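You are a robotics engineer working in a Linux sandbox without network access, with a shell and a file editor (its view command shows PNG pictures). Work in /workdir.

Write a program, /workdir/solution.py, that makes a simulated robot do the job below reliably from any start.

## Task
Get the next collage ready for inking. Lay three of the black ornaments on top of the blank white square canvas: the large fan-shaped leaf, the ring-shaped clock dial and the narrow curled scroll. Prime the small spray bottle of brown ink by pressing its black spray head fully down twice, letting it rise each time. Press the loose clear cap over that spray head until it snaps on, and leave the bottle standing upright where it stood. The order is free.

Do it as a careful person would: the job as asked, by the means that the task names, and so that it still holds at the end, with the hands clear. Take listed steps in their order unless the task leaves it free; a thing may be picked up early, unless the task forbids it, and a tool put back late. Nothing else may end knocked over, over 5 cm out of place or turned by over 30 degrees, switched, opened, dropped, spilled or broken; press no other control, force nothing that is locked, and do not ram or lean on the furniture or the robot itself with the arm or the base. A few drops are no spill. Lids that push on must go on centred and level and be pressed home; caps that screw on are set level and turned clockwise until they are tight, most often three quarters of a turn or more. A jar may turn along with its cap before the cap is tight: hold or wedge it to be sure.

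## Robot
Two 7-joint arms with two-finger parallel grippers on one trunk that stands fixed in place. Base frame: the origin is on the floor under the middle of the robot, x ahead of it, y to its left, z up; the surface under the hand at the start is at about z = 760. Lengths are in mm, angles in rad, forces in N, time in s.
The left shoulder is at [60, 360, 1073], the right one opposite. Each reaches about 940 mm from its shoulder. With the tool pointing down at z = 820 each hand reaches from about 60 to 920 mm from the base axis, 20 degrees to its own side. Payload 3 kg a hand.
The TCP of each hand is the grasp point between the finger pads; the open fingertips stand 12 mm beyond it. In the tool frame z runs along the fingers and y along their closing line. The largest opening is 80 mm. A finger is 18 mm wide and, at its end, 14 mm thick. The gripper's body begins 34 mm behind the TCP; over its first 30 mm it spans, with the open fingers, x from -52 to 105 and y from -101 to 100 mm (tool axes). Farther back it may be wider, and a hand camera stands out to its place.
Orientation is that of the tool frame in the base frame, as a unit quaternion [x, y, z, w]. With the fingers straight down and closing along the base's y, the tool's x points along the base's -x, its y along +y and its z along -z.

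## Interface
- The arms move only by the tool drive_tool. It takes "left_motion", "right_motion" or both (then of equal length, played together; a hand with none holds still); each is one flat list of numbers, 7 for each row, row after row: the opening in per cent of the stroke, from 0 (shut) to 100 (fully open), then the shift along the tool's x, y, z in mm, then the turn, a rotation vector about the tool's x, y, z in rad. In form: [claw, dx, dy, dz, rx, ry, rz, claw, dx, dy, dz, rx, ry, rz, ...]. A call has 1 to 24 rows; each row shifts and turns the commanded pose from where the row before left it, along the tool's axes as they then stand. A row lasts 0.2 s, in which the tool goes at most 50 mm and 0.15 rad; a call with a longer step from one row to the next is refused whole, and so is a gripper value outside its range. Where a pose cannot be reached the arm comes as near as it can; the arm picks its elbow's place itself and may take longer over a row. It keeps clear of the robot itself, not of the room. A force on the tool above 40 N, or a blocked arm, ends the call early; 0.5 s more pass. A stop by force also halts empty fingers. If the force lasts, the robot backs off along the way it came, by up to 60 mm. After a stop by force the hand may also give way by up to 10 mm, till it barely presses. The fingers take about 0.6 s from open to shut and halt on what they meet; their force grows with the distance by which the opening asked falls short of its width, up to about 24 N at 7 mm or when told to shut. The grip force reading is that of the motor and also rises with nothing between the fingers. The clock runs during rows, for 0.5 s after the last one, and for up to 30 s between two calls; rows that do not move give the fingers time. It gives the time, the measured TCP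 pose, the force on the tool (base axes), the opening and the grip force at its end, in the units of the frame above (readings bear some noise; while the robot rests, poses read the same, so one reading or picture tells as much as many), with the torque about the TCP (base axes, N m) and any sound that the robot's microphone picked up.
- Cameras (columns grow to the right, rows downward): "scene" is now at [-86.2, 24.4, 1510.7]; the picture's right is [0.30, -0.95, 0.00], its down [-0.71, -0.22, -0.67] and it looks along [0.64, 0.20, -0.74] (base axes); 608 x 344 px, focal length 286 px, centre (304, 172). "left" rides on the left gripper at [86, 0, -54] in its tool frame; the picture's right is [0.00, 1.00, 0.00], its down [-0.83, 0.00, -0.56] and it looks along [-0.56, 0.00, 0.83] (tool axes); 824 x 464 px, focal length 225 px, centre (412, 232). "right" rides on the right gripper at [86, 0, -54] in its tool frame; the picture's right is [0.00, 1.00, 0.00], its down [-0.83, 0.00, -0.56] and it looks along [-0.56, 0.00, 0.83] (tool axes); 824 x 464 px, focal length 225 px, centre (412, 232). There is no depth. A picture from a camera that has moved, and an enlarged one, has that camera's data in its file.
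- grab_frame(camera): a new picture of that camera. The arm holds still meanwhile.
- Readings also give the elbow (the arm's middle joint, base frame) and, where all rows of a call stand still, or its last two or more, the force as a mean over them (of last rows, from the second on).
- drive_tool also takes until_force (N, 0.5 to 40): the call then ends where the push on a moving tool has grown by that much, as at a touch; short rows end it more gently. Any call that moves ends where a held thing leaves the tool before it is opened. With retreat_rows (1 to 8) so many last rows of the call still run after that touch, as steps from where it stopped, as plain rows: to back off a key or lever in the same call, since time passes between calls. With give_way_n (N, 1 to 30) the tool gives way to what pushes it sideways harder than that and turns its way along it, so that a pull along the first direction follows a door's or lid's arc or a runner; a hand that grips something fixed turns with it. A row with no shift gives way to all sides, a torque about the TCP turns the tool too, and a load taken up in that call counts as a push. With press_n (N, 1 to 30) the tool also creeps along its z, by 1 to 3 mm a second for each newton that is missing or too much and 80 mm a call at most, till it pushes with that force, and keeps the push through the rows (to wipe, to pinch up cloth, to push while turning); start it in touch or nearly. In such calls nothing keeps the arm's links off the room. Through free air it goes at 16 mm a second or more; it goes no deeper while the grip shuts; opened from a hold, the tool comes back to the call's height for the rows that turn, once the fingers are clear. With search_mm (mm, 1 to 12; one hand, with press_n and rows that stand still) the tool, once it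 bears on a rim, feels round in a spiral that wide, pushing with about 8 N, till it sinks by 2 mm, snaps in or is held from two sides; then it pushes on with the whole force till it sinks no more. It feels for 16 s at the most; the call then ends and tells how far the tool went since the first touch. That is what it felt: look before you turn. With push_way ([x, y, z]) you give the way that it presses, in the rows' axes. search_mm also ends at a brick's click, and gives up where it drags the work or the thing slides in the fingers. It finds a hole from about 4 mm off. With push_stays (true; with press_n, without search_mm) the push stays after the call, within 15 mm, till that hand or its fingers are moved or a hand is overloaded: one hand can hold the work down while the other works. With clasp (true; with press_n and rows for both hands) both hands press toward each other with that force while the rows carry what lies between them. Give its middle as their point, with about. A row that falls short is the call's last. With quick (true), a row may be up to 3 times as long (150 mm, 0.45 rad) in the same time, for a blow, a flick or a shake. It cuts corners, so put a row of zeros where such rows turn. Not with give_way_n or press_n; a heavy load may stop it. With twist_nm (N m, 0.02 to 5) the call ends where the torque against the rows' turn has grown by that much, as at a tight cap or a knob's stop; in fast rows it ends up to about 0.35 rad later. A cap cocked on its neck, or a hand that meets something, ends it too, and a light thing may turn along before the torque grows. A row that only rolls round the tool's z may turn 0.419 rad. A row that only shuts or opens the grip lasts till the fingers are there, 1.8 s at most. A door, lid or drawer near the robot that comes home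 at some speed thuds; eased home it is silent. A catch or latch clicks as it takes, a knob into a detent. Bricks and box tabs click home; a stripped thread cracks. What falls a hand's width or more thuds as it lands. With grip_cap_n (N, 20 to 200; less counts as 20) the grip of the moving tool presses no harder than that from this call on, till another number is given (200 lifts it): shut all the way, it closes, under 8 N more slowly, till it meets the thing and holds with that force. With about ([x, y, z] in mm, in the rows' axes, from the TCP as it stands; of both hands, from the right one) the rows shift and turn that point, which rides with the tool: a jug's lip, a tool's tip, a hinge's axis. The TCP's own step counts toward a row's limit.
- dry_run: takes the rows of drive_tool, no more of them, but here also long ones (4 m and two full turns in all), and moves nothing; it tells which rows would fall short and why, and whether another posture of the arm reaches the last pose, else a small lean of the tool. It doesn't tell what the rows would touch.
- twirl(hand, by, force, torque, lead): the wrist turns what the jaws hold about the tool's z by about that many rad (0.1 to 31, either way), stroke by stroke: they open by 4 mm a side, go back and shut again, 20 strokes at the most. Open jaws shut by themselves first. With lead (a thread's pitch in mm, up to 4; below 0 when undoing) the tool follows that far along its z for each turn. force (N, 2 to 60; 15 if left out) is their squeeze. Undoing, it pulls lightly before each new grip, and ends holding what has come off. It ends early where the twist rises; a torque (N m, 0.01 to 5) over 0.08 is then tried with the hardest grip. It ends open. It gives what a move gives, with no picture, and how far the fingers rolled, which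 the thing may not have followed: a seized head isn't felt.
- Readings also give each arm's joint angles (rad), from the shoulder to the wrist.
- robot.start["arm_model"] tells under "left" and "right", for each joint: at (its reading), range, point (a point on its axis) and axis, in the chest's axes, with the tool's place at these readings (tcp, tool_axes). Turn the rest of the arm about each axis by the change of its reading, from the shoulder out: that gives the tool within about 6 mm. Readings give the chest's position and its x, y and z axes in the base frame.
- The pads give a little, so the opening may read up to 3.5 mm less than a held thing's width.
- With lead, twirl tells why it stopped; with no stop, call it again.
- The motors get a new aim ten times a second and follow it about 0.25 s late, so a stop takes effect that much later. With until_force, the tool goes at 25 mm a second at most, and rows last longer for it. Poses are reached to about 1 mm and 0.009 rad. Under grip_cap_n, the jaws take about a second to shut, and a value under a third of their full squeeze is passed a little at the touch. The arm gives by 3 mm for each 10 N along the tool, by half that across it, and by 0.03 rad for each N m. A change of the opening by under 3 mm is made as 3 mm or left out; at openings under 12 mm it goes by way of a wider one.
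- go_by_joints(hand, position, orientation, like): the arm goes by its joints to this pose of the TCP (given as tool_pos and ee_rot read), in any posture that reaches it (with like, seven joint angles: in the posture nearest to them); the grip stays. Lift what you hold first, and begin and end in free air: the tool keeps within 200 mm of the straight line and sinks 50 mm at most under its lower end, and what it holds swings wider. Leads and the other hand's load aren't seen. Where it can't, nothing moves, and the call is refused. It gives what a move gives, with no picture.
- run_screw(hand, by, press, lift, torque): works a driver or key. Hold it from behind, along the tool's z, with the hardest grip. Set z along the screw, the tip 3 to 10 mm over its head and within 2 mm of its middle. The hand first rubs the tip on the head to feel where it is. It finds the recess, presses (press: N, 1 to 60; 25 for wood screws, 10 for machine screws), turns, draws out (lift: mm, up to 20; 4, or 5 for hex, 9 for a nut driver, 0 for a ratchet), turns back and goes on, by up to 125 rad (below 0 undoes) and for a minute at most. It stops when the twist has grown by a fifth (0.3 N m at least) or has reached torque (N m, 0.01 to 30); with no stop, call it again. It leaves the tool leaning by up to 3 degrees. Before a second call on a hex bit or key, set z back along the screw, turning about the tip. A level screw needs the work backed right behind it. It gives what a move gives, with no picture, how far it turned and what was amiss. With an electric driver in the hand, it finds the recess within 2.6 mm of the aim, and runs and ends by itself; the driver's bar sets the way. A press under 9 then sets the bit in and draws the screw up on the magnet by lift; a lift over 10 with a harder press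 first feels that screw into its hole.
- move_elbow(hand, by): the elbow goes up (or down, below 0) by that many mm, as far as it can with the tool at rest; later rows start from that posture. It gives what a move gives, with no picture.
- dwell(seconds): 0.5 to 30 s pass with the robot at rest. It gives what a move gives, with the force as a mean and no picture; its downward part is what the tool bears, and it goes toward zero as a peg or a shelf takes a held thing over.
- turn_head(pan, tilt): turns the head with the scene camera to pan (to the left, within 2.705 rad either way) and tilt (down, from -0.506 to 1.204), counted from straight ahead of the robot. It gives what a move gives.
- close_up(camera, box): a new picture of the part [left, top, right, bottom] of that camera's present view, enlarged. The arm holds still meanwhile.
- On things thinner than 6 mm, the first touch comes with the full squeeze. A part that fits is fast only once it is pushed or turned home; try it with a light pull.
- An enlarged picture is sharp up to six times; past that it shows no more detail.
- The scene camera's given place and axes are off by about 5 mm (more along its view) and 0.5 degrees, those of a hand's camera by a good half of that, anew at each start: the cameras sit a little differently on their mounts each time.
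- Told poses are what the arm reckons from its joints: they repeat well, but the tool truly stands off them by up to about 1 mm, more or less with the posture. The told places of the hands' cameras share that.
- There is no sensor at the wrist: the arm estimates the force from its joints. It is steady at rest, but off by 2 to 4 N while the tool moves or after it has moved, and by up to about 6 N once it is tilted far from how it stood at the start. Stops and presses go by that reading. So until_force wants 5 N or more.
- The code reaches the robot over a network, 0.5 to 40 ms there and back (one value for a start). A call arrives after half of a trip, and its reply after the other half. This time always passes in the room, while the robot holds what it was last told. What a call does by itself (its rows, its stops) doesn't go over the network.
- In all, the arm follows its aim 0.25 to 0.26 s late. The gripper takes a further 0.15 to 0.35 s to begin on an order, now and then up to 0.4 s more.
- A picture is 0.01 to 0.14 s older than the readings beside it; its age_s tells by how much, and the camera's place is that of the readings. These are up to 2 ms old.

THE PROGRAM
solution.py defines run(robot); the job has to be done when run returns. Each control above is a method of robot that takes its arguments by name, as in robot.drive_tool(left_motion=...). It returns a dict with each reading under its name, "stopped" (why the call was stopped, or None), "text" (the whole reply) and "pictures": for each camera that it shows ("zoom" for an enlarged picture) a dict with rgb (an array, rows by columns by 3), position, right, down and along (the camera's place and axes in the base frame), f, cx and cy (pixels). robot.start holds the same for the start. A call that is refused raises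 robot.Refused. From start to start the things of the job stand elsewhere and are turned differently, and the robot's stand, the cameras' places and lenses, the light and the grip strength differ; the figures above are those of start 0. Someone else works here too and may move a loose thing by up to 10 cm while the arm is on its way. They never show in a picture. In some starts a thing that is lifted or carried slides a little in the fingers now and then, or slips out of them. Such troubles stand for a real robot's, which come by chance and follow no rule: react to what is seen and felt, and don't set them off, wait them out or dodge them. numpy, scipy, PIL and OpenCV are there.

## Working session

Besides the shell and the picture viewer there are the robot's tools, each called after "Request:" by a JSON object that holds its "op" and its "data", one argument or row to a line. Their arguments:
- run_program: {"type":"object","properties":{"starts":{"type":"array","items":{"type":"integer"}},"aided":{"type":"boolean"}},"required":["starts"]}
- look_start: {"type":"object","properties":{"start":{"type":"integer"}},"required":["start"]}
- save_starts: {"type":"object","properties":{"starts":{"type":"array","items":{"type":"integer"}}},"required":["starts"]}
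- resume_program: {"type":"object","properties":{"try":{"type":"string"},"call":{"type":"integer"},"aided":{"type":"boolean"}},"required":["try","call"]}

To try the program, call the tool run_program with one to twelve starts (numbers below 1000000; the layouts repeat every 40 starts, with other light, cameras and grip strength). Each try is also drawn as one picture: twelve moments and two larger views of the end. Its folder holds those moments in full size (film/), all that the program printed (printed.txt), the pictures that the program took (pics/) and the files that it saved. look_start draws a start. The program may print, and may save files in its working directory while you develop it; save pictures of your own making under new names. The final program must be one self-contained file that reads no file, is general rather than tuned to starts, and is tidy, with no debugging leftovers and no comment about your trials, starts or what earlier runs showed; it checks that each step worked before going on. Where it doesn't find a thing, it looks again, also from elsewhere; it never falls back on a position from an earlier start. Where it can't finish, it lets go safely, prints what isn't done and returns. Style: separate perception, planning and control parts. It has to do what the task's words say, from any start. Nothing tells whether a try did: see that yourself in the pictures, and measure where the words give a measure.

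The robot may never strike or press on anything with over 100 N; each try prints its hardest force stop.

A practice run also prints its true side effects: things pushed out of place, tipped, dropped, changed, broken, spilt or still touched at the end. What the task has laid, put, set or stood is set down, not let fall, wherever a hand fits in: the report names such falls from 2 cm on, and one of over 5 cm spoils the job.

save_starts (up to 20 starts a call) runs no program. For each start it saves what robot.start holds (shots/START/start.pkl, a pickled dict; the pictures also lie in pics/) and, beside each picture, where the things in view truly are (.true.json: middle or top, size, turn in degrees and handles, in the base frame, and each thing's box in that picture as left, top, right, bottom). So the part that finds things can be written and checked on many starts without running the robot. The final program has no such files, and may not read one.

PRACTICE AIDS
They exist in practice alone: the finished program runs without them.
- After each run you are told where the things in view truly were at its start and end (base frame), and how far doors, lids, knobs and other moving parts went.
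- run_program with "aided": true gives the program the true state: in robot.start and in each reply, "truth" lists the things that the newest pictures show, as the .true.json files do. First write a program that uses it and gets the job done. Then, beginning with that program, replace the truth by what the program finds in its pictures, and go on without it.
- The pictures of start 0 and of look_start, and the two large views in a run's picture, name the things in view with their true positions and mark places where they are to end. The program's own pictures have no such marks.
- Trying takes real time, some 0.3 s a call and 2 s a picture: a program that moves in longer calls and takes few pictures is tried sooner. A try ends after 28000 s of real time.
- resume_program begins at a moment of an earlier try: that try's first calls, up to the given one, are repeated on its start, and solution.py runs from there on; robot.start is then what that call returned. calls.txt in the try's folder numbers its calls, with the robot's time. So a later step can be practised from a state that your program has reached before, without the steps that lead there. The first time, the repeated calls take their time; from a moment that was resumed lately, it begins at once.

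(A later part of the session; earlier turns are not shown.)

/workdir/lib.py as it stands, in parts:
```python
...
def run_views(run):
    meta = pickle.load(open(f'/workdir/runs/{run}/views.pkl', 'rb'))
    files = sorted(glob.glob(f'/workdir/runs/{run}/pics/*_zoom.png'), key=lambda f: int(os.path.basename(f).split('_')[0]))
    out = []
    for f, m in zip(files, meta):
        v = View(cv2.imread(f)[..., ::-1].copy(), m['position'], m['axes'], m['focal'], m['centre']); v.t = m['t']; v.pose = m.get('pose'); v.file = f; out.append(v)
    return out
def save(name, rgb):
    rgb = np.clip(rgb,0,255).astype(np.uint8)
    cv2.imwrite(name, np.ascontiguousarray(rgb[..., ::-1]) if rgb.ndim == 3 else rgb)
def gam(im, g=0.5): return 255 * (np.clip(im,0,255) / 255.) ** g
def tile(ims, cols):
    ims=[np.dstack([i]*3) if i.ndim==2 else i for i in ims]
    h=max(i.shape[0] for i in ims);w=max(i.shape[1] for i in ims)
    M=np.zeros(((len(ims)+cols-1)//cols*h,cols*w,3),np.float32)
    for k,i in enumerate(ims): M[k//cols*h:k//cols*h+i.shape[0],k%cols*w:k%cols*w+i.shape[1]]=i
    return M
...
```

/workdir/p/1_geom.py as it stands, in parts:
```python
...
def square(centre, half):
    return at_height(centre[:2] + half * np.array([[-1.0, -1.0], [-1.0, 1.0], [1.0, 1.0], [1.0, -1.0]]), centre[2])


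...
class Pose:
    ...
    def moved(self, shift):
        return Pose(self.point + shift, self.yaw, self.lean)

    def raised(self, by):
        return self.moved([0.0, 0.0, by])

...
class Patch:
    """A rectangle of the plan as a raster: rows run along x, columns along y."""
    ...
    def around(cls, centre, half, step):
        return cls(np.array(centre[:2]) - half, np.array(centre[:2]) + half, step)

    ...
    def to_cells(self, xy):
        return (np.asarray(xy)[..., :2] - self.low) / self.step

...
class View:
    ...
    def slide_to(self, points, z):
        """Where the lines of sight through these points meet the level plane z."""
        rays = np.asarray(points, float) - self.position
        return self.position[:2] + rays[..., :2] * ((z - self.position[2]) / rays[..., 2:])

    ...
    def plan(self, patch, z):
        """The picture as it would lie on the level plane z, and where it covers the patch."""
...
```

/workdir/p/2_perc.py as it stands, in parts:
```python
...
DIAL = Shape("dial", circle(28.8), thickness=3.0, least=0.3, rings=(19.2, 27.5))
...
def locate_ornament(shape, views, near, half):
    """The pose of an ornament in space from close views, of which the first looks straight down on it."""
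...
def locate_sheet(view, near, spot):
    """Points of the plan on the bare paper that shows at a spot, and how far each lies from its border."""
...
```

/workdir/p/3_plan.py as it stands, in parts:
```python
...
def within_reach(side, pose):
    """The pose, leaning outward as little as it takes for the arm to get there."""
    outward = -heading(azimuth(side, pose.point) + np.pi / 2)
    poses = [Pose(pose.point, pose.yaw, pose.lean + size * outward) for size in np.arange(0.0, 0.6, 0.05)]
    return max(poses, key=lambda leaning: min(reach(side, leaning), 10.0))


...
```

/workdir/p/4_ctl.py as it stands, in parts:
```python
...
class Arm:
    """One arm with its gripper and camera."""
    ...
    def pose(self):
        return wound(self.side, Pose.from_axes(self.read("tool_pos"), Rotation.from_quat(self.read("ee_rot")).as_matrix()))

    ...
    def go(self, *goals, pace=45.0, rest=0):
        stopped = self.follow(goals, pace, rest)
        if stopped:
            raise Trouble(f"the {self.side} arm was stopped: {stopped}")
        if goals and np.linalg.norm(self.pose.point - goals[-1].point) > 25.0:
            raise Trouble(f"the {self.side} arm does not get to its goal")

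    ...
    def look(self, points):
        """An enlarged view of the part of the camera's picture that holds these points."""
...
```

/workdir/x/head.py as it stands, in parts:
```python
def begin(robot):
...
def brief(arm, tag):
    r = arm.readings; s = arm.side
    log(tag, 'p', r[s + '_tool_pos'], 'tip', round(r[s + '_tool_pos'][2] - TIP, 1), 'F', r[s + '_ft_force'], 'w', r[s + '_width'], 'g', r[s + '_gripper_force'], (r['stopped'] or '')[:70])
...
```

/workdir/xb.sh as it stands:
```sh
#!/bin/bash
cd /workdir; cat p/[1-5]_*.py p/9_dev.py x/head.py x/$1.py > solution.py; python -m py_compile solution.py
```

View /workdir/v/a.png

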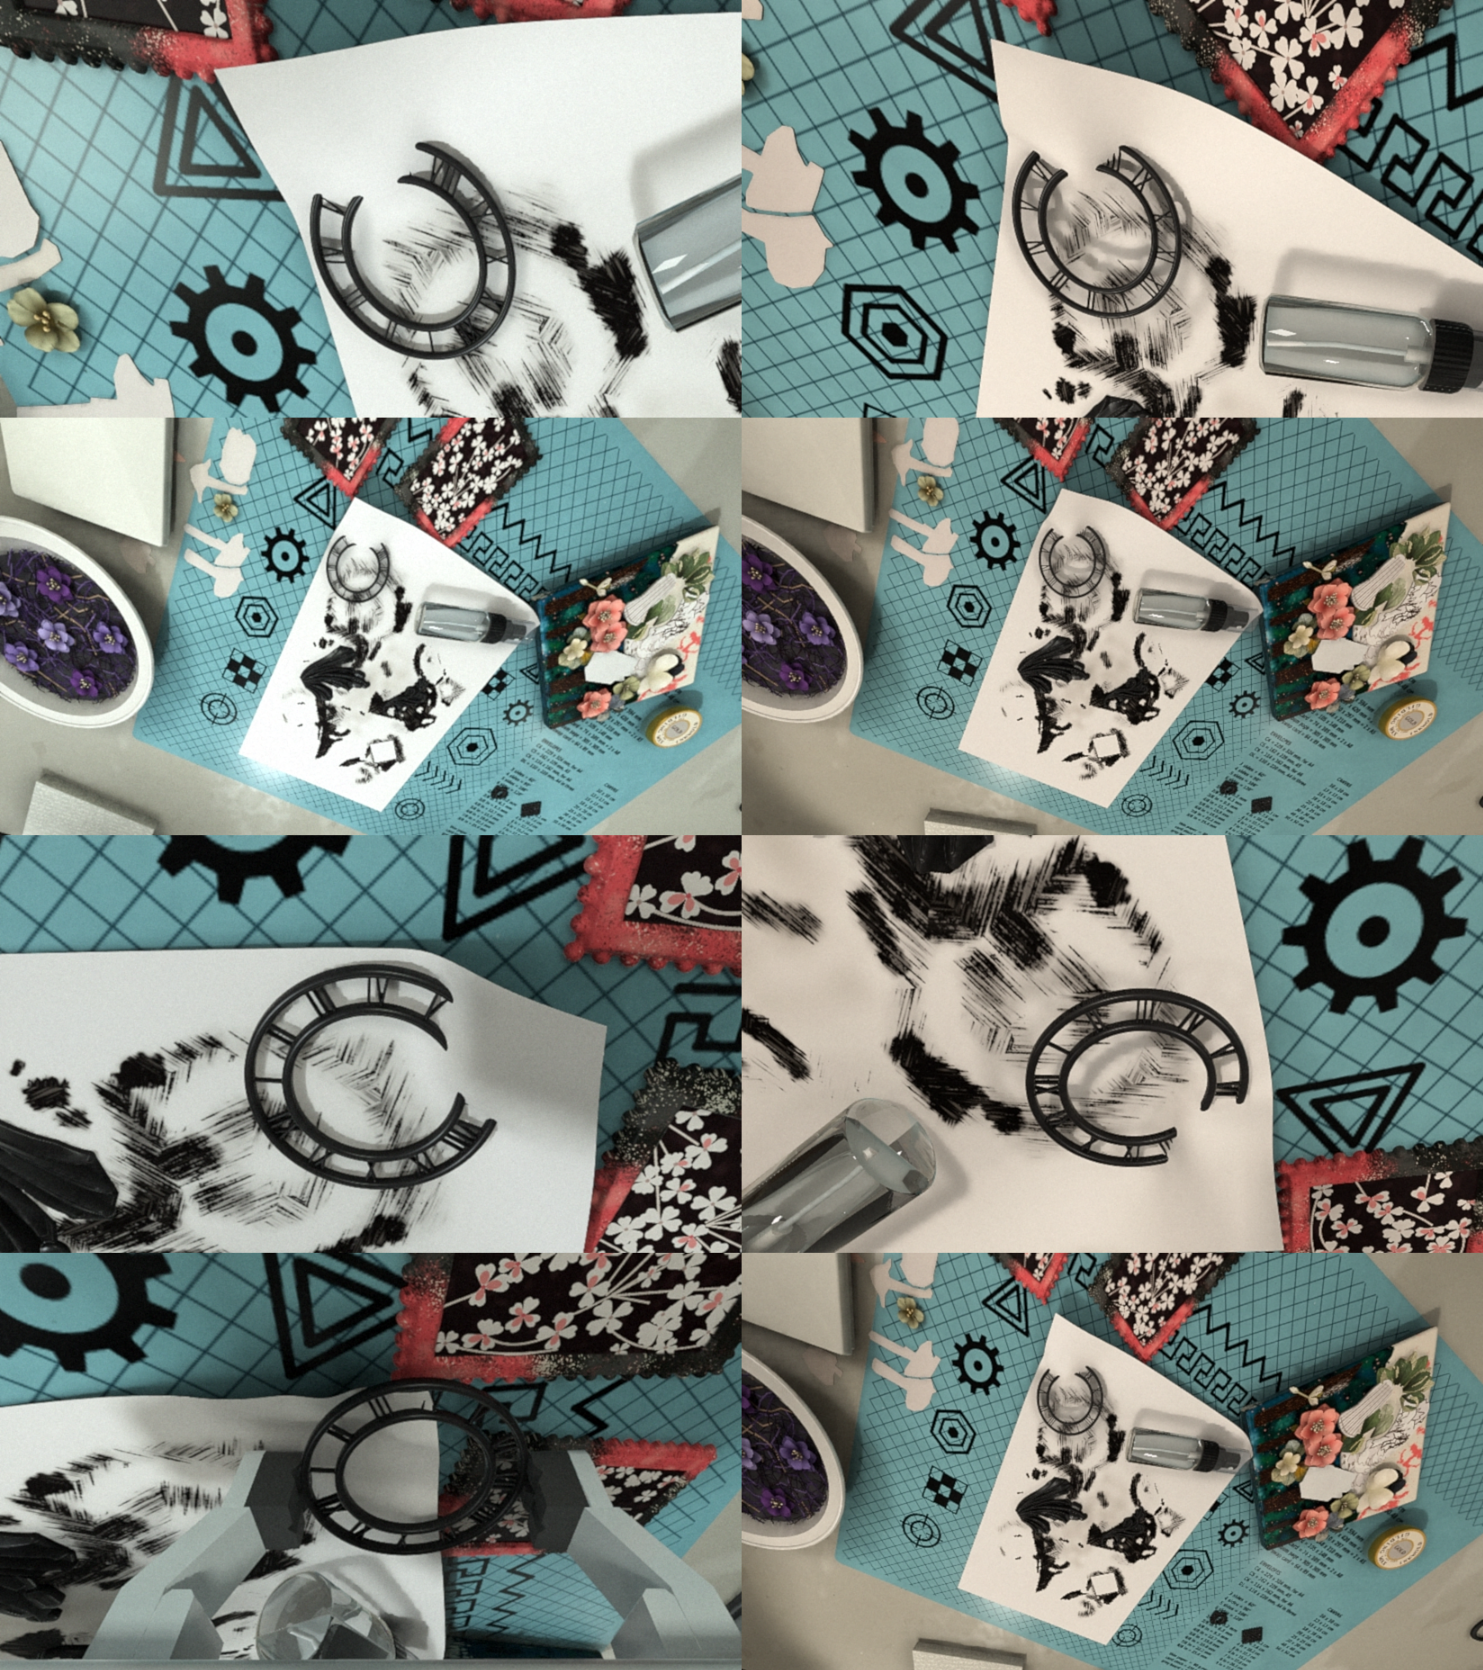

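```bash
cd /workdir; cat > t9.py <<'E'
from lib import *
ims=[]
V = run_views('040_start91')
for t in (310,326,329,344):
    v = min(V,key=lambda v:abs(v.t-t)); ims.append(gam(v.rgb.astype(float),0.7))
    print(v.rgb.shape)
save('v/a.png', tile(ims,2))
E
python t9.py; grep -h " hold \| slid " runs/0[23]*_start*/log.txt runs/04*/log.txt | cut -c1-140; grep -l " slid " runs/0*/log.txt
```

```text
(464, 824, 3)
(464, 824, 3)
(464, 824, 3)
(464, 824, 3)
352 hold 680 ((605.24 -117.23 775.41) (0.12 -0.27) (33.62 32.27))
371 slid 1.00 (0.21 0.49 0) (-0.04 0.01) 0.12 None
290 hold 854 ((608.64 36.88 775.41) (0.18 -0.24) (33.82 34.72))
311 slid 1.00 (-0.75 0.17 6) (-0.15 0.04) 0.14 (815.84 217 780.24)
312 slid 1.40 (-0.52 0.44 6) (-0.19 0.06) 0.14 None
257 hold 693 ((599.45 -107.17 775.41) (0.13 -0.27) (35.93 31.37))
276 slid 1.00 (-0.29 -0.40 -0.44) (-0.04 -0.17) 0.15 None
264 hold 681 ((607.48 -115.26 775.41) (0.12 -0.27) (33.64 32.28))
268 hold 761 ((603.04 -114.43 775.41) (0.12 -0.27) (31.79 30.04))
286 slid 1.00 (7.58 0.06 -2.17) (-0.07 0.15) 0.18 None
258 hold 682 ((605.23 -113.29 775.41) (0.12 -0.27) (34.19 32.06))
276 slid 1.00 (2.20 -0.20 1.66) (-0.03 -0) 0.13 None
288 hold 704 ((537.38 176.66 775.41) (0.22 -0.20) (49.44 6.87))
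309 slid 1.00 (-0.56 0.23 8.69) (-0.11 0.12) 0.29 None
290 hold 746 ((543.56 15.66 775.41) (0.18 -0.24) (40.52 7.19))
310 slid 1.00 (-0.45 -2.52 7.07) (-0.17 -0.03) 0.41 None
604 hold 1162 ((322.05 -57.16 773.30) (-0 0) (0.79 136.85))
627 slid 1.00 (0.56 0.03 7.92) (-0.10 -0.07) 0.45 None
288 hold 0 None
340 hold 606 ((268.32 12.46 775.41) (0.26 -0.15) (39.58 82.78))
363 slid 1.00 (0.64 -0.07 8.01) (-0.13 -0.04) 0.26 None
runs/030_start11/log.txt
runs/030_start52/log.txt
runs/034_start11/log.txt
runs/038_start51/log.txt
runs/040_start11/log.txt
runs/040_start12/log.txt
runs/040_start91/log.txt
runs/040_start92/log.txt
```

View /workdir/v/a.png

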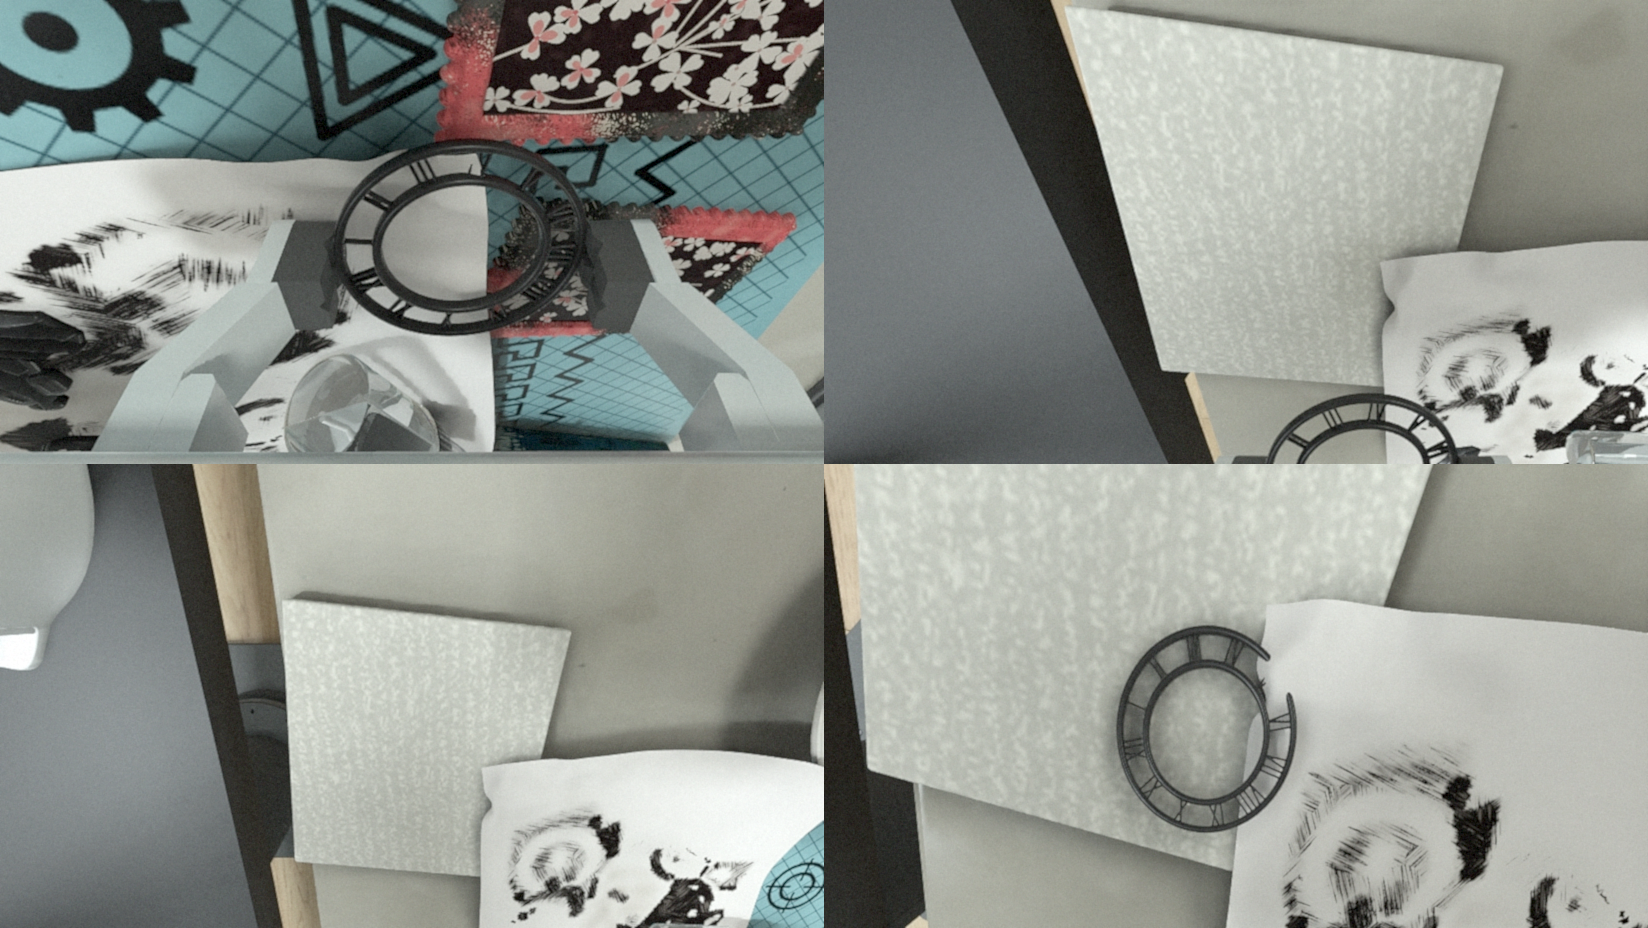

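```bash
cd /workdir; ls runs/040_start91/film runs/040_start91 | head -40; awk '$0 ~ /t ?= ?3[012][0-9]/ || 1' runs/040_start91/calls.txt | sed -n 1,3p | cut -c1-200; grep -n "" runs/040_start91/calls.txt | awk -F'[ :]+' '{print}' | cut -c1-110 | sed -n 195,250p
```

```text
runs/040_start91:
calls.txt
film
film.png
log.txt
pics
printed.txt
solution.py
views.pkl

runs/040_start91/film:
00_0s.png
01_32s.png
02_73s.png
03_95s.png
04_119s.png
05_151s.png
06_213s.png
07_280s.png
08_352s.png
09_435s.png
10_601s.png
11_686s.png
1 4.6 s drive_tool
2 7.3 s drive_tool
3 7.3 s close_up
195:195 282.1 s drive_tool
196:196 284.9 s drive_tool
197:197 286.2 s drive_tool
198:198 287.7 s drive_tool
199:199 288.7 s drive_tool
200:200 289.6 s drive_tool
201:201 289.9 s dry_run
202:202 291.5 s drive_tool
203:203 297.5 s drive_tool
204:204 299.1 s drive_tool
205:205 301.2 s drive_tool
206:206 303.6 s drive_tool
207:207 304.3 s drive_tool
208:208 305.1 s drive_tool
209:209 305.8 s drive_tool
210:210 306.9 s drive_tool
211:211 309.9 s drive_tool
212:212 309.9 s close_up
213:213 311.2 s drive_tool
214:214 313.0 s drive_tool
215:215 314.5 s drive_tool
216:216 319.9 s drive_tool
217:217 321.4 s drive_tool
218:218 322.1 s drive_tool
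219:219 326.5 s drive_tool
220:220 326.5 s close_up
221:221 328.6 s drive_tool
222:222 328.6 s close_up
223:223 331.8 s drive_tool
224:224 332.9 s drive_tool
225:225 333.9 s drive_tool
226:226 335.6 s drive_tool
227:227 336.9 s drive_tool
228:228 338.1 s drive_tool
229:229 339.2 s drive_tool
230:230 340.9 s drive_tool
231:231 341.0 s close_up
232:232 343.8 s drive_tool
233:233 343.8 s close_up
234:234 346.0 s drive_tool
235:235 346.0 s close_up
236:236 348.4 s drive_tool
237:237 348.4 s close_up
238:238 352.4 s drive_tool
239:239 352.4 s close_up
240:240 354.9 s drive_tool
241:241 354.9 s close_up
242:242 364.8 s drive_tool
243:243 364.8 s close_up
244:244 368.0 s drive_tool
245:245 368.1 s close_up
246:246 371.8 s drive_tool
247:247 371.8 s close_up
248:248 378.8 s drive_tool
249:249 381.1 s drive_tool
250:250 386.5 s drive_tool
```

```bash
cd /workdir; cat x/g3.py; cat > x/h1.py <<'E'
def run(robot):
    robot = begin(robot)
    arm, helper = Arm(robot, 'left'), Arm(robot, 'right')
    arm.opening, helper.opening = 49.58, 0.0
    def shots(tag):
        brief(arm, tag)
        arm.look(square(arm.pose.point - [0, 0, 20], 70)); helper.look(square(arm.pose.point - [0, 0, 20], 70))
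    shots('start')
    way = np.array([0.985, 0.175, 0.0])
    arm.go(within_reach('left', arm.pose.raised(20.0)), pace=6.0); shots('up')
    for k in range(2):
        arm.go(within_reach('left', arm.pose.moved(15 * way)), pace=4.0); shots('on')
E
./xb.sh h1
```

```text
def run(robot):
    mode = MODEX
    robot = begin(robot); arm = Arm(robot, 'left'); arm.opening = 34.4
    base = Pose.pitched([696.81, -56.24, 773.68], 6.02, -0.1); pitch = -0.1
    if mode & 1: base = base.moved([-1.76, -1.57, 0])
    if mode & 4: base = Pose.pitched(base.point, 6.02, 0.0); pitch = 0.0
    depth = tip_depth(pitch)
    arm.settle(base.raised(12.0), within=1.0)
    unloaded = arm.push
    arm.feel(base.at_z(761 + depth - 5))
    brief(arm, 'touch')
    if mode & 2:
        arm.press(lambda: False, unloaded, limit=4.0)
        brief(arm, 'pressed')
    ok = arm.pinch(24.39)
    brief(arm, f'pinch {ok}')
    arm.go(arm.pose.raised(25), pace=6.0)
    brief(arm, 'lifted')
    peek(arm, 'scroll')
    peek(arm, 'paper')
```

Request:
{"op": "resume_program", "data": {
  "try": "040_start91",
  "call": 213,
  "aided": true
}}

```text
start 91: the program ran to its end; ended at 316 s after 13 calls; force stops 0; side effects: dial ornament is still touched; scrap paper is still touched; picture: runs/041_start91/film.png
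truly, at the start (base frame, mm): acanthus leaf ornament middle [681.0, 22.0, 764.0], turned -90.0 degrees; blank canvas middle [295.0, 219.0, 768.0], turned -96.0 degrees; clock dial ornament middle [779.0, 57.0, 766.0], turned -78.0 degrees; scroll ornament middle [700.0, -58.0, 763.0], turned -90.0 degrees; brown ink mister spray head middle [420.0, -170.0, 859.0], slid to -0.0 (shut 0.0, open 5.0); brown ink mister pump collar middle [420.0, -170.0, 806.0], turned -90.0 degrees; paper violet middle [558.0, 242.0, 789.0], turned -90.0 degrees; teal ink mister spray head middle [580.0, -480.0, 859.0], slid to -0.0 (shut 0.0, open 5.0); teal ink mister clear overcap middle [580.0, -480.0, 856.0], turned -90.0 degrees; paper violet middle [616.0, 228.0, 789.0], turned -90.0 degrees; paper violet middle [593.0, 271.0, 789.0], turned -90.0 degrees; teal ink mister pump collar middle [580.0, -480.0, 806.0], turned -90.0 degrees; paper violet middle [556.0, 298.0, 789.0], turned -90.0 degrees; trinket dish middle [593.0, 271.0, 782.0], turned -90.0 degrees; pressed sisal pad middle [593.0, 271.0, 774.0], turned -90.0 degrees; paper violet middle [639.0, 276.0, 789.0], turned -90.0 degrees
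truly, at the end (base frame, mm): acanthus leaf ornament middle [683.0, 28.0, 764.0], turned -83.0 degrees; blank canvas middle [295.0, 219.0, 768.0], turned -96.0 degrees; clock dial ornament middle [851.0, 70.0, 813.0], turned -88.0 degrees; scroll ornament middle [707.0, -48.0, 763.0], turned -87.0 degrees; brown ink mister pump collar middle [420.0, -168.0, 806.0], turned -91.0 degrees; scalloped mini frame middle [868.0, 116.0, 763.0], turned -96.0 degrees; scalloped mini frame middle [879.0, 17.0, 763.0], turned -104.0 degrees; water mister middle [793.0, -28.0, 776.0], turned 24.0 degrees; label cut-out middle [795.0, 177.0, 762.0], turned -90.0 degrees; water mister pump collar middle [797.0, -37.0, 776.0], turned 24.0 degrees; paint-stained paper sheet middle [687.0, -13.0, 763.0], its own corners [[529.0, 73.0, 774.0], [552.0, -134.0, 761.0], [839.0, -96.0, 779.0], [819.0, 105.0, 765.0]], 100% lying open; tiny paper flower middle [761.0, 175.0, 763.0], turned -90.0 degrees; thin toadstool cut-out middle [769.0, 185.0, 761.0], turned -90.0 degrees; water mister clear overcap middle [817.0, -82.0, 775.0], turned 24.0 degrees; tall mushroom cut-out middle [734.0, 174.0, 761.0], turned -90.0 degrees; water mister spray head middle [818.0, -85.0, 775.0], slid to -0.0 (shut 0.0, open 5.0)
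truly, parts that move: brown ink mister spray head slides from 0 (shut) to 5 (open) mm: -0 at the start, -0 to 5 on the way, -0 at the end; teal ink mister spray head slides from 0 (shut) to 5 (open) mm: -0 at the start, -0 to -0 on the way, -0 at the end; water mister spray head slides from 0 (shut) to 5 (open) mm: -0 at the start, -0 to -0 on the way, -0 at the end
```

```bash
cd /workdir; cut -c1-160 runs/041_start91/log.txt; cat > t9.py <<'E'
from lib import *
V = run_views('041_start91')
save('v/a.png', tile([gam(v.rgb.astype(float),0.7) for v in V],2))
print(len(V))
E
python t9.py
```

```text
0 start p (820.50 63.50 799.50) tip 787.20 F (3.70 0.80 -3) w 56.50 g 18.10 
313 up p (820.20 63.70 819.60) tip 807.30 F (1.20 -0.10 -1.90) w 56.50 g 18.10 
313    [truth] acanthus leaf ornament (685 24 764) -> (683 28 769) 10
313    [truth] clock dial ornament (822 65 793) -> (821 65 812) 11
313    [truth] scroll ornament (706 -55 763) -> (708 -49 763) 0
314 on p (835.20 66.70 819) tip 806.70 F (0 1.60 -0.70) w 56.50 g 18.10 
314    [truth] acanthus leaf ornament (683 28 769) -> (683 28 764) 0
314    [truth] clock dial ornament (821 66 812) -> (837 68 812) 13
316 on p (850 68.90 819.50) tip 807.20 F (0.30 -0.30 -2.50) w 56.50 g 17.90 
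316    [truth] clock dial ornament (837 68 812) -> (852 70 813) 16
8
```

View /workdir/v/a.png

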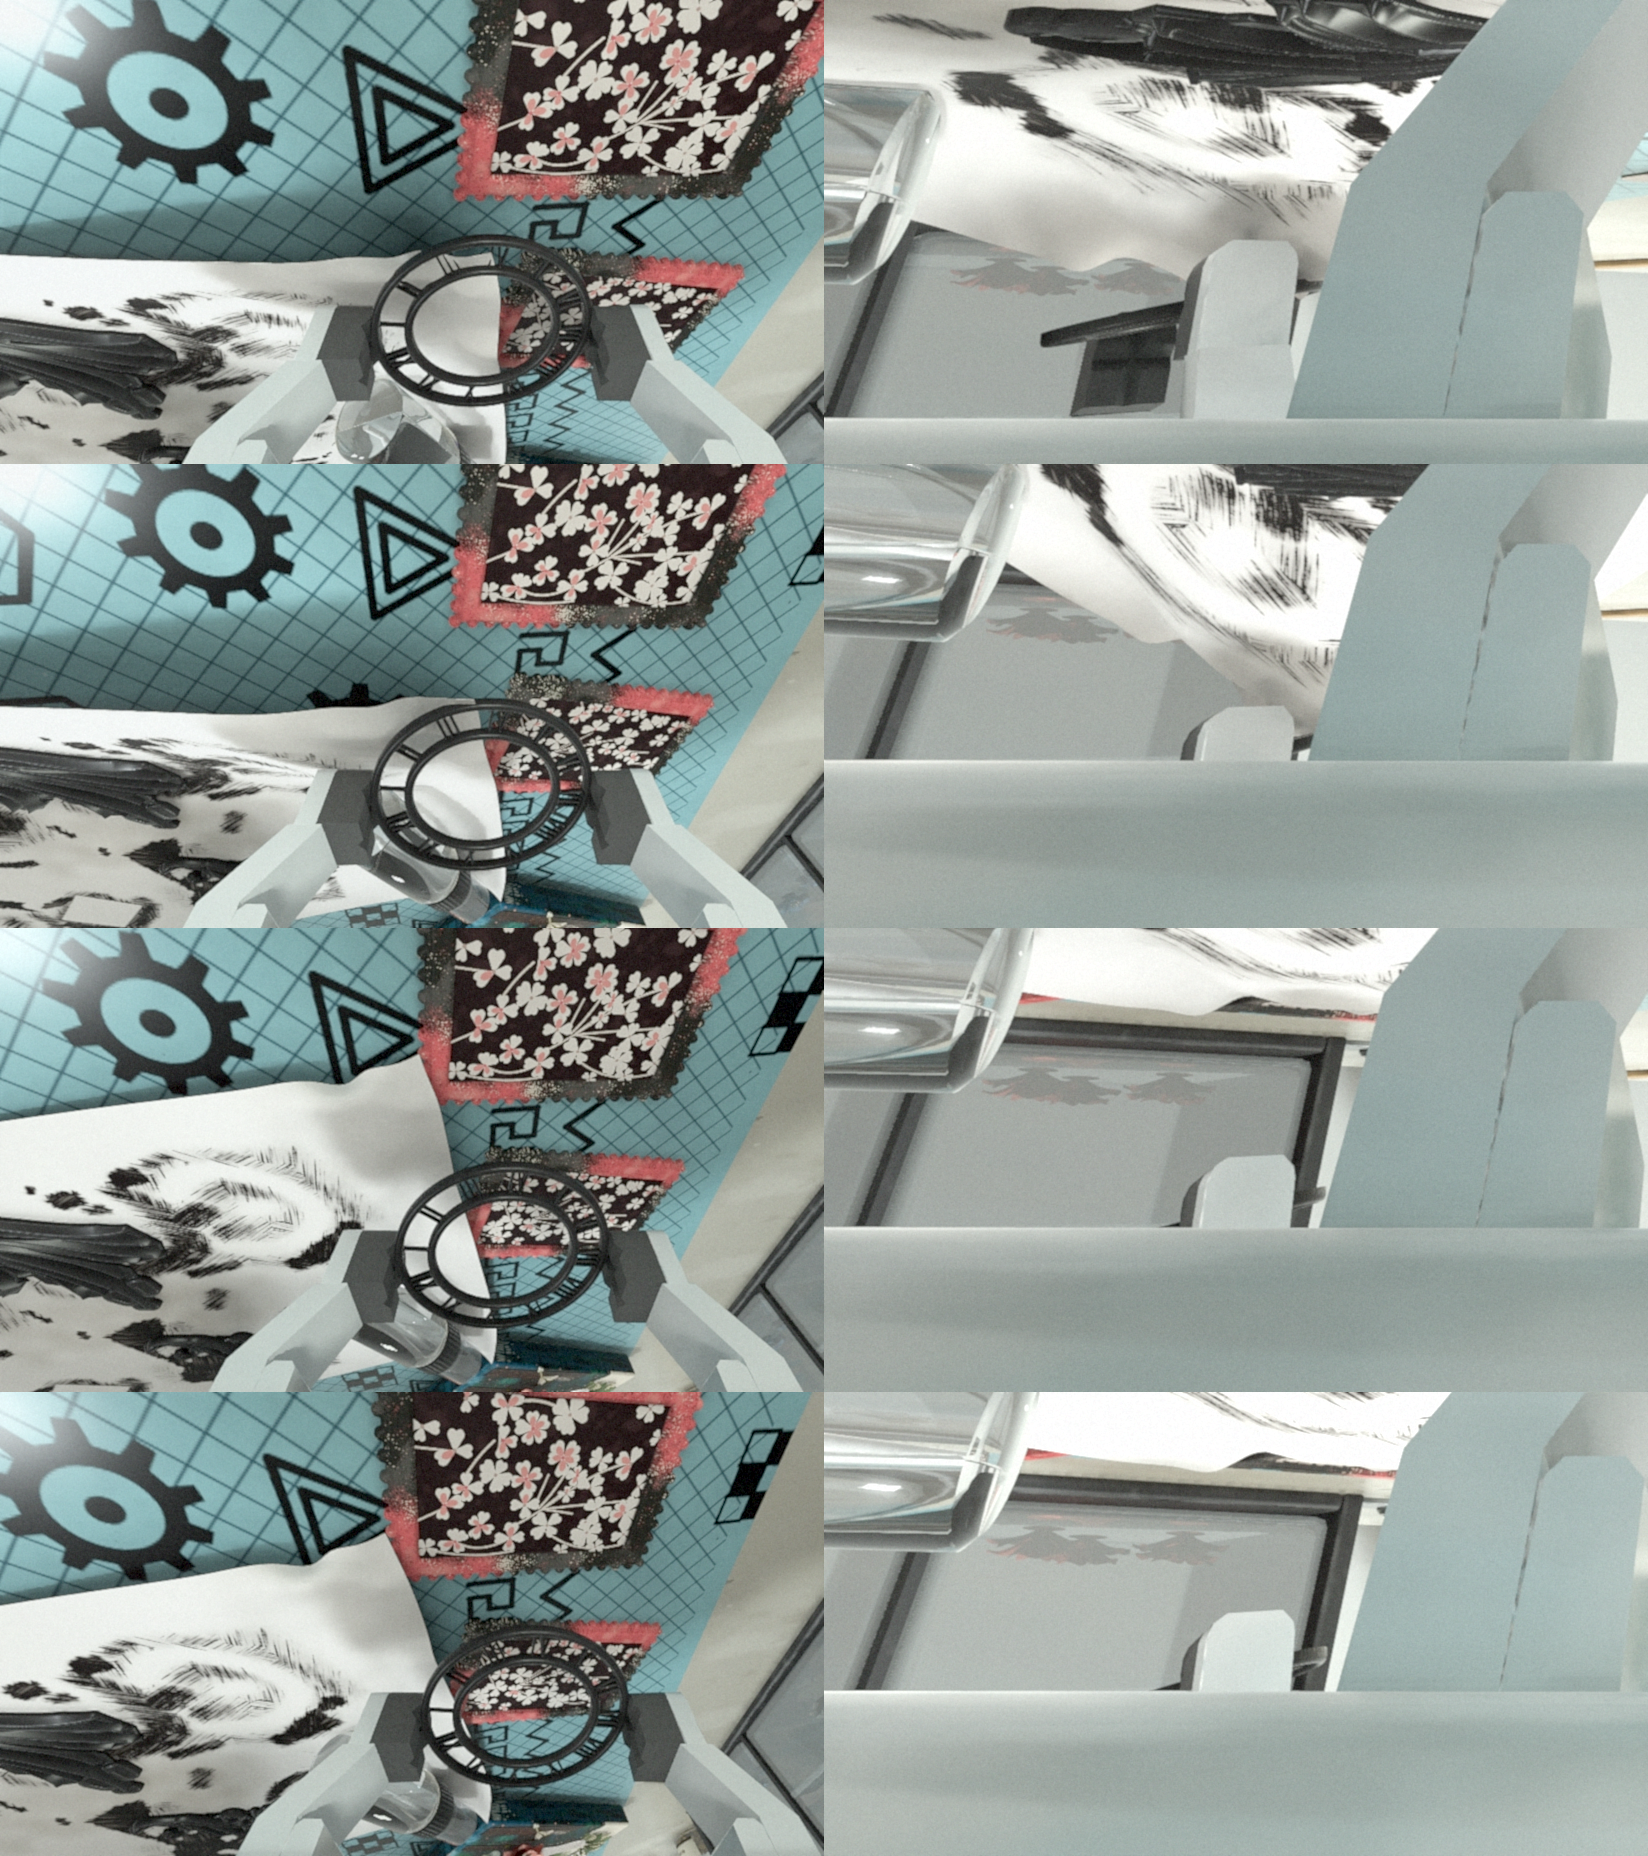

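```bash
cd /workdir; cat > t9.py <<'E'
import lib
from lib import *
ims=[]
for run,ts,tw,near in (('040_start92',(269,271,273),277,(772.5,189.3,772.4)),('040_start92',(230,232,234),238,(775,204,773)),('040_start91',(268,270,273),276,(779.5,56.6,766.8))):
    V = run_views(run); at=lambda t:min(V,key=lambda v:abs(v.t-t))
    o = locate_ornament(DIAL,[at(t) for t in ts],np.array(near),50.0)
    middle = o.centre - 3.5*(o.covered-o.centre)
    pts,depth = locate_sheet(at(tw),middle,o.covered)
    print(o.centre,o.covered,middle,len(pts),depth.max() if len(pts) else None)
    patch = Patch.around(middle, 210.0, 2.0); im,seen=at(tw).plan(patch,761)
    m=np.zeros(patch.shape); c=np.round(patch.to_cells(pts)).astype(int); m[c[:,0],c[:,1]]=255
    k=patch.to_cells(at(tw).slide_to(o.covered,761)).astype(int); im=im.copy(); im[k[0]-1:k[0]+2,k[1]-1:k[1]+2]=(255,0,0)
    ims+=[cv2.resize(im,None,fx=2,fy=2),cv2.resize(m,None,fx=2,fy=2)]
save('v/a.png', tile([ims[i] for i in (0,2,4,1,3,5)],3))
E
python t9.py
```

```text
  covered 1.0781215
[772.42 189.18 771.5 ] [793.22 205.21 764.93] [699.63 133.08 794.48] 1578 23.323807579381203
  covered 1.0174018
[775.42 203.91 772.59] [797.45 219.5  769.02] [698.3  149.31 785.12] 11170 44.0
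  covered 1.0186386
[779.52  56.67 765.2 ] [804.48  66.98 766.99] [692.16  20.58 758.94] 11496 44.181444068749045
```

View /workdir/v/a.png

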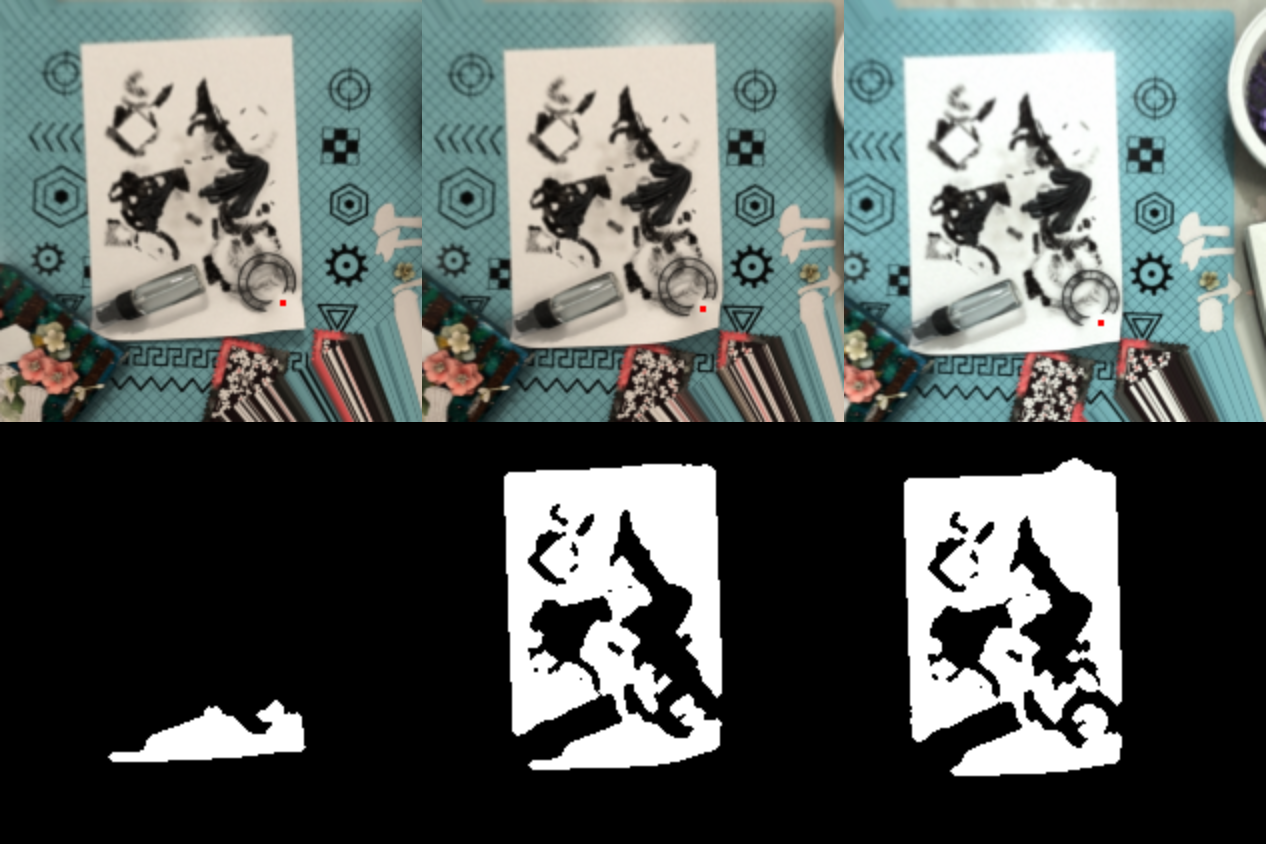

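```bash
cd /workdir; for f in runs/0[34]*_start*/log.txt; do l=$(grep -m1 "ornament dial" $f | cut -d' ' -f4-); c=$(grep -m2 "covered" $f | tail -1 | awk '{print $3}'); [ -n "$l" ] && echo "$(basename $(dirname $f)) $l cov $c"; done | awk '{print}' | cut -c1-120; grep -n "Canvas\.\|canvas_shows\|match_canvas\|locate_canvas\|search_canvas" p/*.py | cut -c1-150
```

```text
030_start11 ((778.98 50.36 774.96) (-3.56 21.23) 0.66) (true (780 51 775) -67 23) cov 0.97
030_start16 ((645.85 -146.97 761.67) (-0.32 0.71) 0.61) (true (645 -148 762) -142 0) cov 0.18
030_start52 ((776 209.17 764.81) (-4.06 4.24) 0.65) (true (777 210 766) -41 7) cov 1.00
030_start9 ((684.97 96.05 762.85) (0.26 0.34) 0.59) (true (685 96 762) -65 0) cov 0.21
032_start0 ((746.67 157.31 761.65) (-0.07 0.91) 0.71) (true (747 158 763) -19 0) cov 0.21
032_start3 ((635.38 -34.38 762.32) (-0.31 1.07) 0.66) (true (635 -34 763) -40 0) cov 0.18
032_start5 ((549.23 57.84 761.04) (-0.42 -0.21) 0.76) (true (549 58 763) -10 0) cov 0.17
032_start6 ((547.99 -20.40 761.26) (-0.44 0.64) 0.74) (true (547 -20 763) -176 0) cov 0.21
032_start7 ((592.27 251.04 759.59) (-1.05 1.55) 0.58) (true (593 250 763) 62 0) cov 0.24
032_start8 ((648.93 33.24 761.87) (-0.45 0.42) 0.57) (true (649 33 763) 61 0) cov 0.21
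033_start10 ((611.53 87.17 761.01) (-0.17 0.35) 0.73) (true (612 87 763) -110 0) cov 0.22
033_start11 ((826.53 -333.47 776.49) (18.06 -8.44) 0.23) (true (780 51 775) -67 23) cov 0.97
033_start13 ((592.90 174.98 761.50) (-0.32 0.18) 0.69) (true (592 175 763) -8 0) cov 0.23
033_start14 ((748.40 163.34 761.55) (0.50 0.58) 0.71) (true (748 163 763) -78 0) cov 0.16
033_start15 ((664.84 153.25 762.52) (0.05 -0.01) 0.53) (true (664 153 763) 39 0) cov 0.20
033_start17 ((612.99 -0.10 762.71) (-0.23 -0.07) 0.75) (true (612 0 763) 92 0) cov 0.19
033_start18 ((570.83 51.26 761.63) (-0.14 1.19) 0.73) (true (572 51 763) -157 0) cov 0.18
033_start19 ((589.41 143.18 761.78) (-0 -0.36) 0.77) (true (590 143 763) -124 0) cov 0.17
034_start11 ((779.10 50.36 775.03) (-3.66 21.40) 0.66) (true (780 51 775) -67 23) cov 0.97
034_start13 ((592.81 175.07 761.41) (-0.52 0.12) 0.70) (true (592 175 763) -8 0) cov 0.24
034_start41 ((608.24 203.11 761.12) (0.03 0.37) 0.49) (true (609 204 762) 49 0) cov 0.21
034_start42 ((606.89 65.16 761.75) (-0.40 0.71) 0.59) (true (606 66 763) -33 0) cov 0.19
034_start44 ((660.84 185.39 760.93) (-0.22 0.64) 0.59) (true (662 187 763) 11 0) cov 0.24
034_start56 ((646.18 -147.36 761.37) (-0.10 1.19) 0.61) (true (645 -148 762) -142 0) cov 0.18
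038_start11 ((779.19 50.34 774.89) (-3.51 21.32) 0.66) (true (780 51 775) -67 23) cov 0.97
038_start45 ((548.52 58.84 761.57) (0.19 -0.11) 0.77) (true (549 58 763) -10 0) cov 0.18
038_start46 ((547.40 -19.57 762.23) (-0.31 0.44) 0.75) (true (547 -20 763) -176 0) cov 0.25
038_start47 ((592.58 250.30 761.94) (-0.87 1.13) 0.59) (true (593 250 763) 62 0) cov 0.24
038_start48 ((649.26 32.61 760.98) (-0.62 1.45) 0.55) (true (649 33 763) 61 0) cov 0.19
038_start49 ((684.03 97.19 761.40) (0.23 0.76) 0.59) (true (685 96 762) -65 0) cov 0.22
038_start51 ((778.06 51.76 769.14) (-4.29 11.15) 0.66) (true (779 52 770) -73 14) cov 0.89
038_start53 ((592.05 175.64 761.84) (-0.43 0.38) 0.68) (true (592 175 763) -8 0) cov 0.26
040_start11 ((778.93 50.34 774.80) (-3.39 21.40) 0.66) (true (780 51 775) -67 23) cov 0.97
040_start12 ((776.73 208.78 767.99) (-5.63 9.45) 0.68) (true (776 208 768) -37 12) cov 1.04
040_start45 ((548.44 58.76 761.58) (0.17 -0.14) 0.78) (true (549 58 763) -10 0) cov 0.19
040_start50 ((611.87 87.83 761.64) (-0.36 0.17) 0.74) (true (612 87 763) -110 0) cov 0.25
040_start54 ((748.66 163.63 761.65) (-0.12 0.34) 0.71) (true (748 163 763) -78 0) cov 0.17
040_start55 ((664.69 153.14 761.78) (-0.04 1.17) 0.52) (true (664 153 763) 39 0) cov 0.20
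040_start57 ((612.39 0.04 761.44) (0.07 0.37) 0.75) (true (612 0 763) 92 0) cov 0.19
040_start58 ((571.73 50.50 762.41) (-0.75 1.01) 0.75) (true (572 51 763) -157 0) cov 0.19
040_start91 ((779.53 56.67 765.18) (2.83 -2.84) 0.59) (true (779 57 766) -78 5) cov 1.02
040_start92 ((775.43 203.90 772.61) (-0.59 8.72) 0.68) (true (776 203 773) -36 10) cov 1.02
p/2_perc.py:366:def match_canvas(views, patch, count):
p/2_perc.py:368:    plans = [view.plan(patch, Canvas.TOP) for view in views]
p/2_perc.py:372:    scores = np.array([correlate(field, patch.step, *Canvas.probes(angle)) for angle in angles])
p/2_perc.py:377:def search_canvas(views):
p/2_perc.py:378:    return [(canvas.match, canvas.centre) for canvas in match_canvas(views, Patch(*WORK_AREA, 1.5), 3)]
p/2_perc.py:381:def locate_canvas(view, near):
p/2_perc.py:382:    found = match_canvas([view], Patch.around(near, 220.0, 1.0), 1)
p/2_perc.py:386:def canvas_shows(view, canvas):
p/2_perc.py:389:    field = edges(*view.plan(patch, Canvas.TOP), patch.step, 1.5, 0.02)
p/2_perc.py:390:    probes, weights = Canvas.probes(canvas.angle)
p/2_perc.py:391:    share = view.sees(at_height(canvas.centre[:2] + probes, Canvas.TOP)).mean()
p/2_perc.py:399:    image, seen = view.plan(patch, Canvas.TOP)
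p/2_perc.py:401:    seen &= ndimage.distance_transform_edt(~patch.fill(hull(view.slide_to(held, Canvas.TOP)))) * patch.step > 12.0
p/3_plan.py:151:    points = at_height(canvas.centre[:2] + slots @ turn2(canvas.angle).T, Canvas.TOP + tip_depth(pick.pitch))
p/3_plan.py:226:    log('  lies', ornament.centre[2] - Canvas.TOP, np.linalg.norm(ornament.tip), canvas.margin(ornament.rim).min(), Floor(ornament.cen
p/3_plan.py:228:    return (abs(ornament.centre[2] - Canvas.TOP) < 7.0 and np.linalg.norm(ornament.tip) < 0.2
p/4_ctl.py:270:            "canvas": Target("canvas", search_canvas, self.inspect_canvas, 0.45),
p/4_ctl.py:349:        canvas = locate_canvas(arm.look(square(at_height(place, Canvas.TOP), 125.0)), place)
p/5_job.py:286:        ground = Canvas.TOP if on_canvas else TABLE_Z + 1.0
p/5_job.py:333:        log('  shows', canvas_shows(view, self.canvas))  #DEV
p/5_job.py:334:        if not (canvas_shows(view, self.canvas) > 0.25
p/5_job.py:344:        self.last_seen[shape] = at_height(pose.place(pick.rim).mean(axis=0), Canvas.TOP + 2.0)
```

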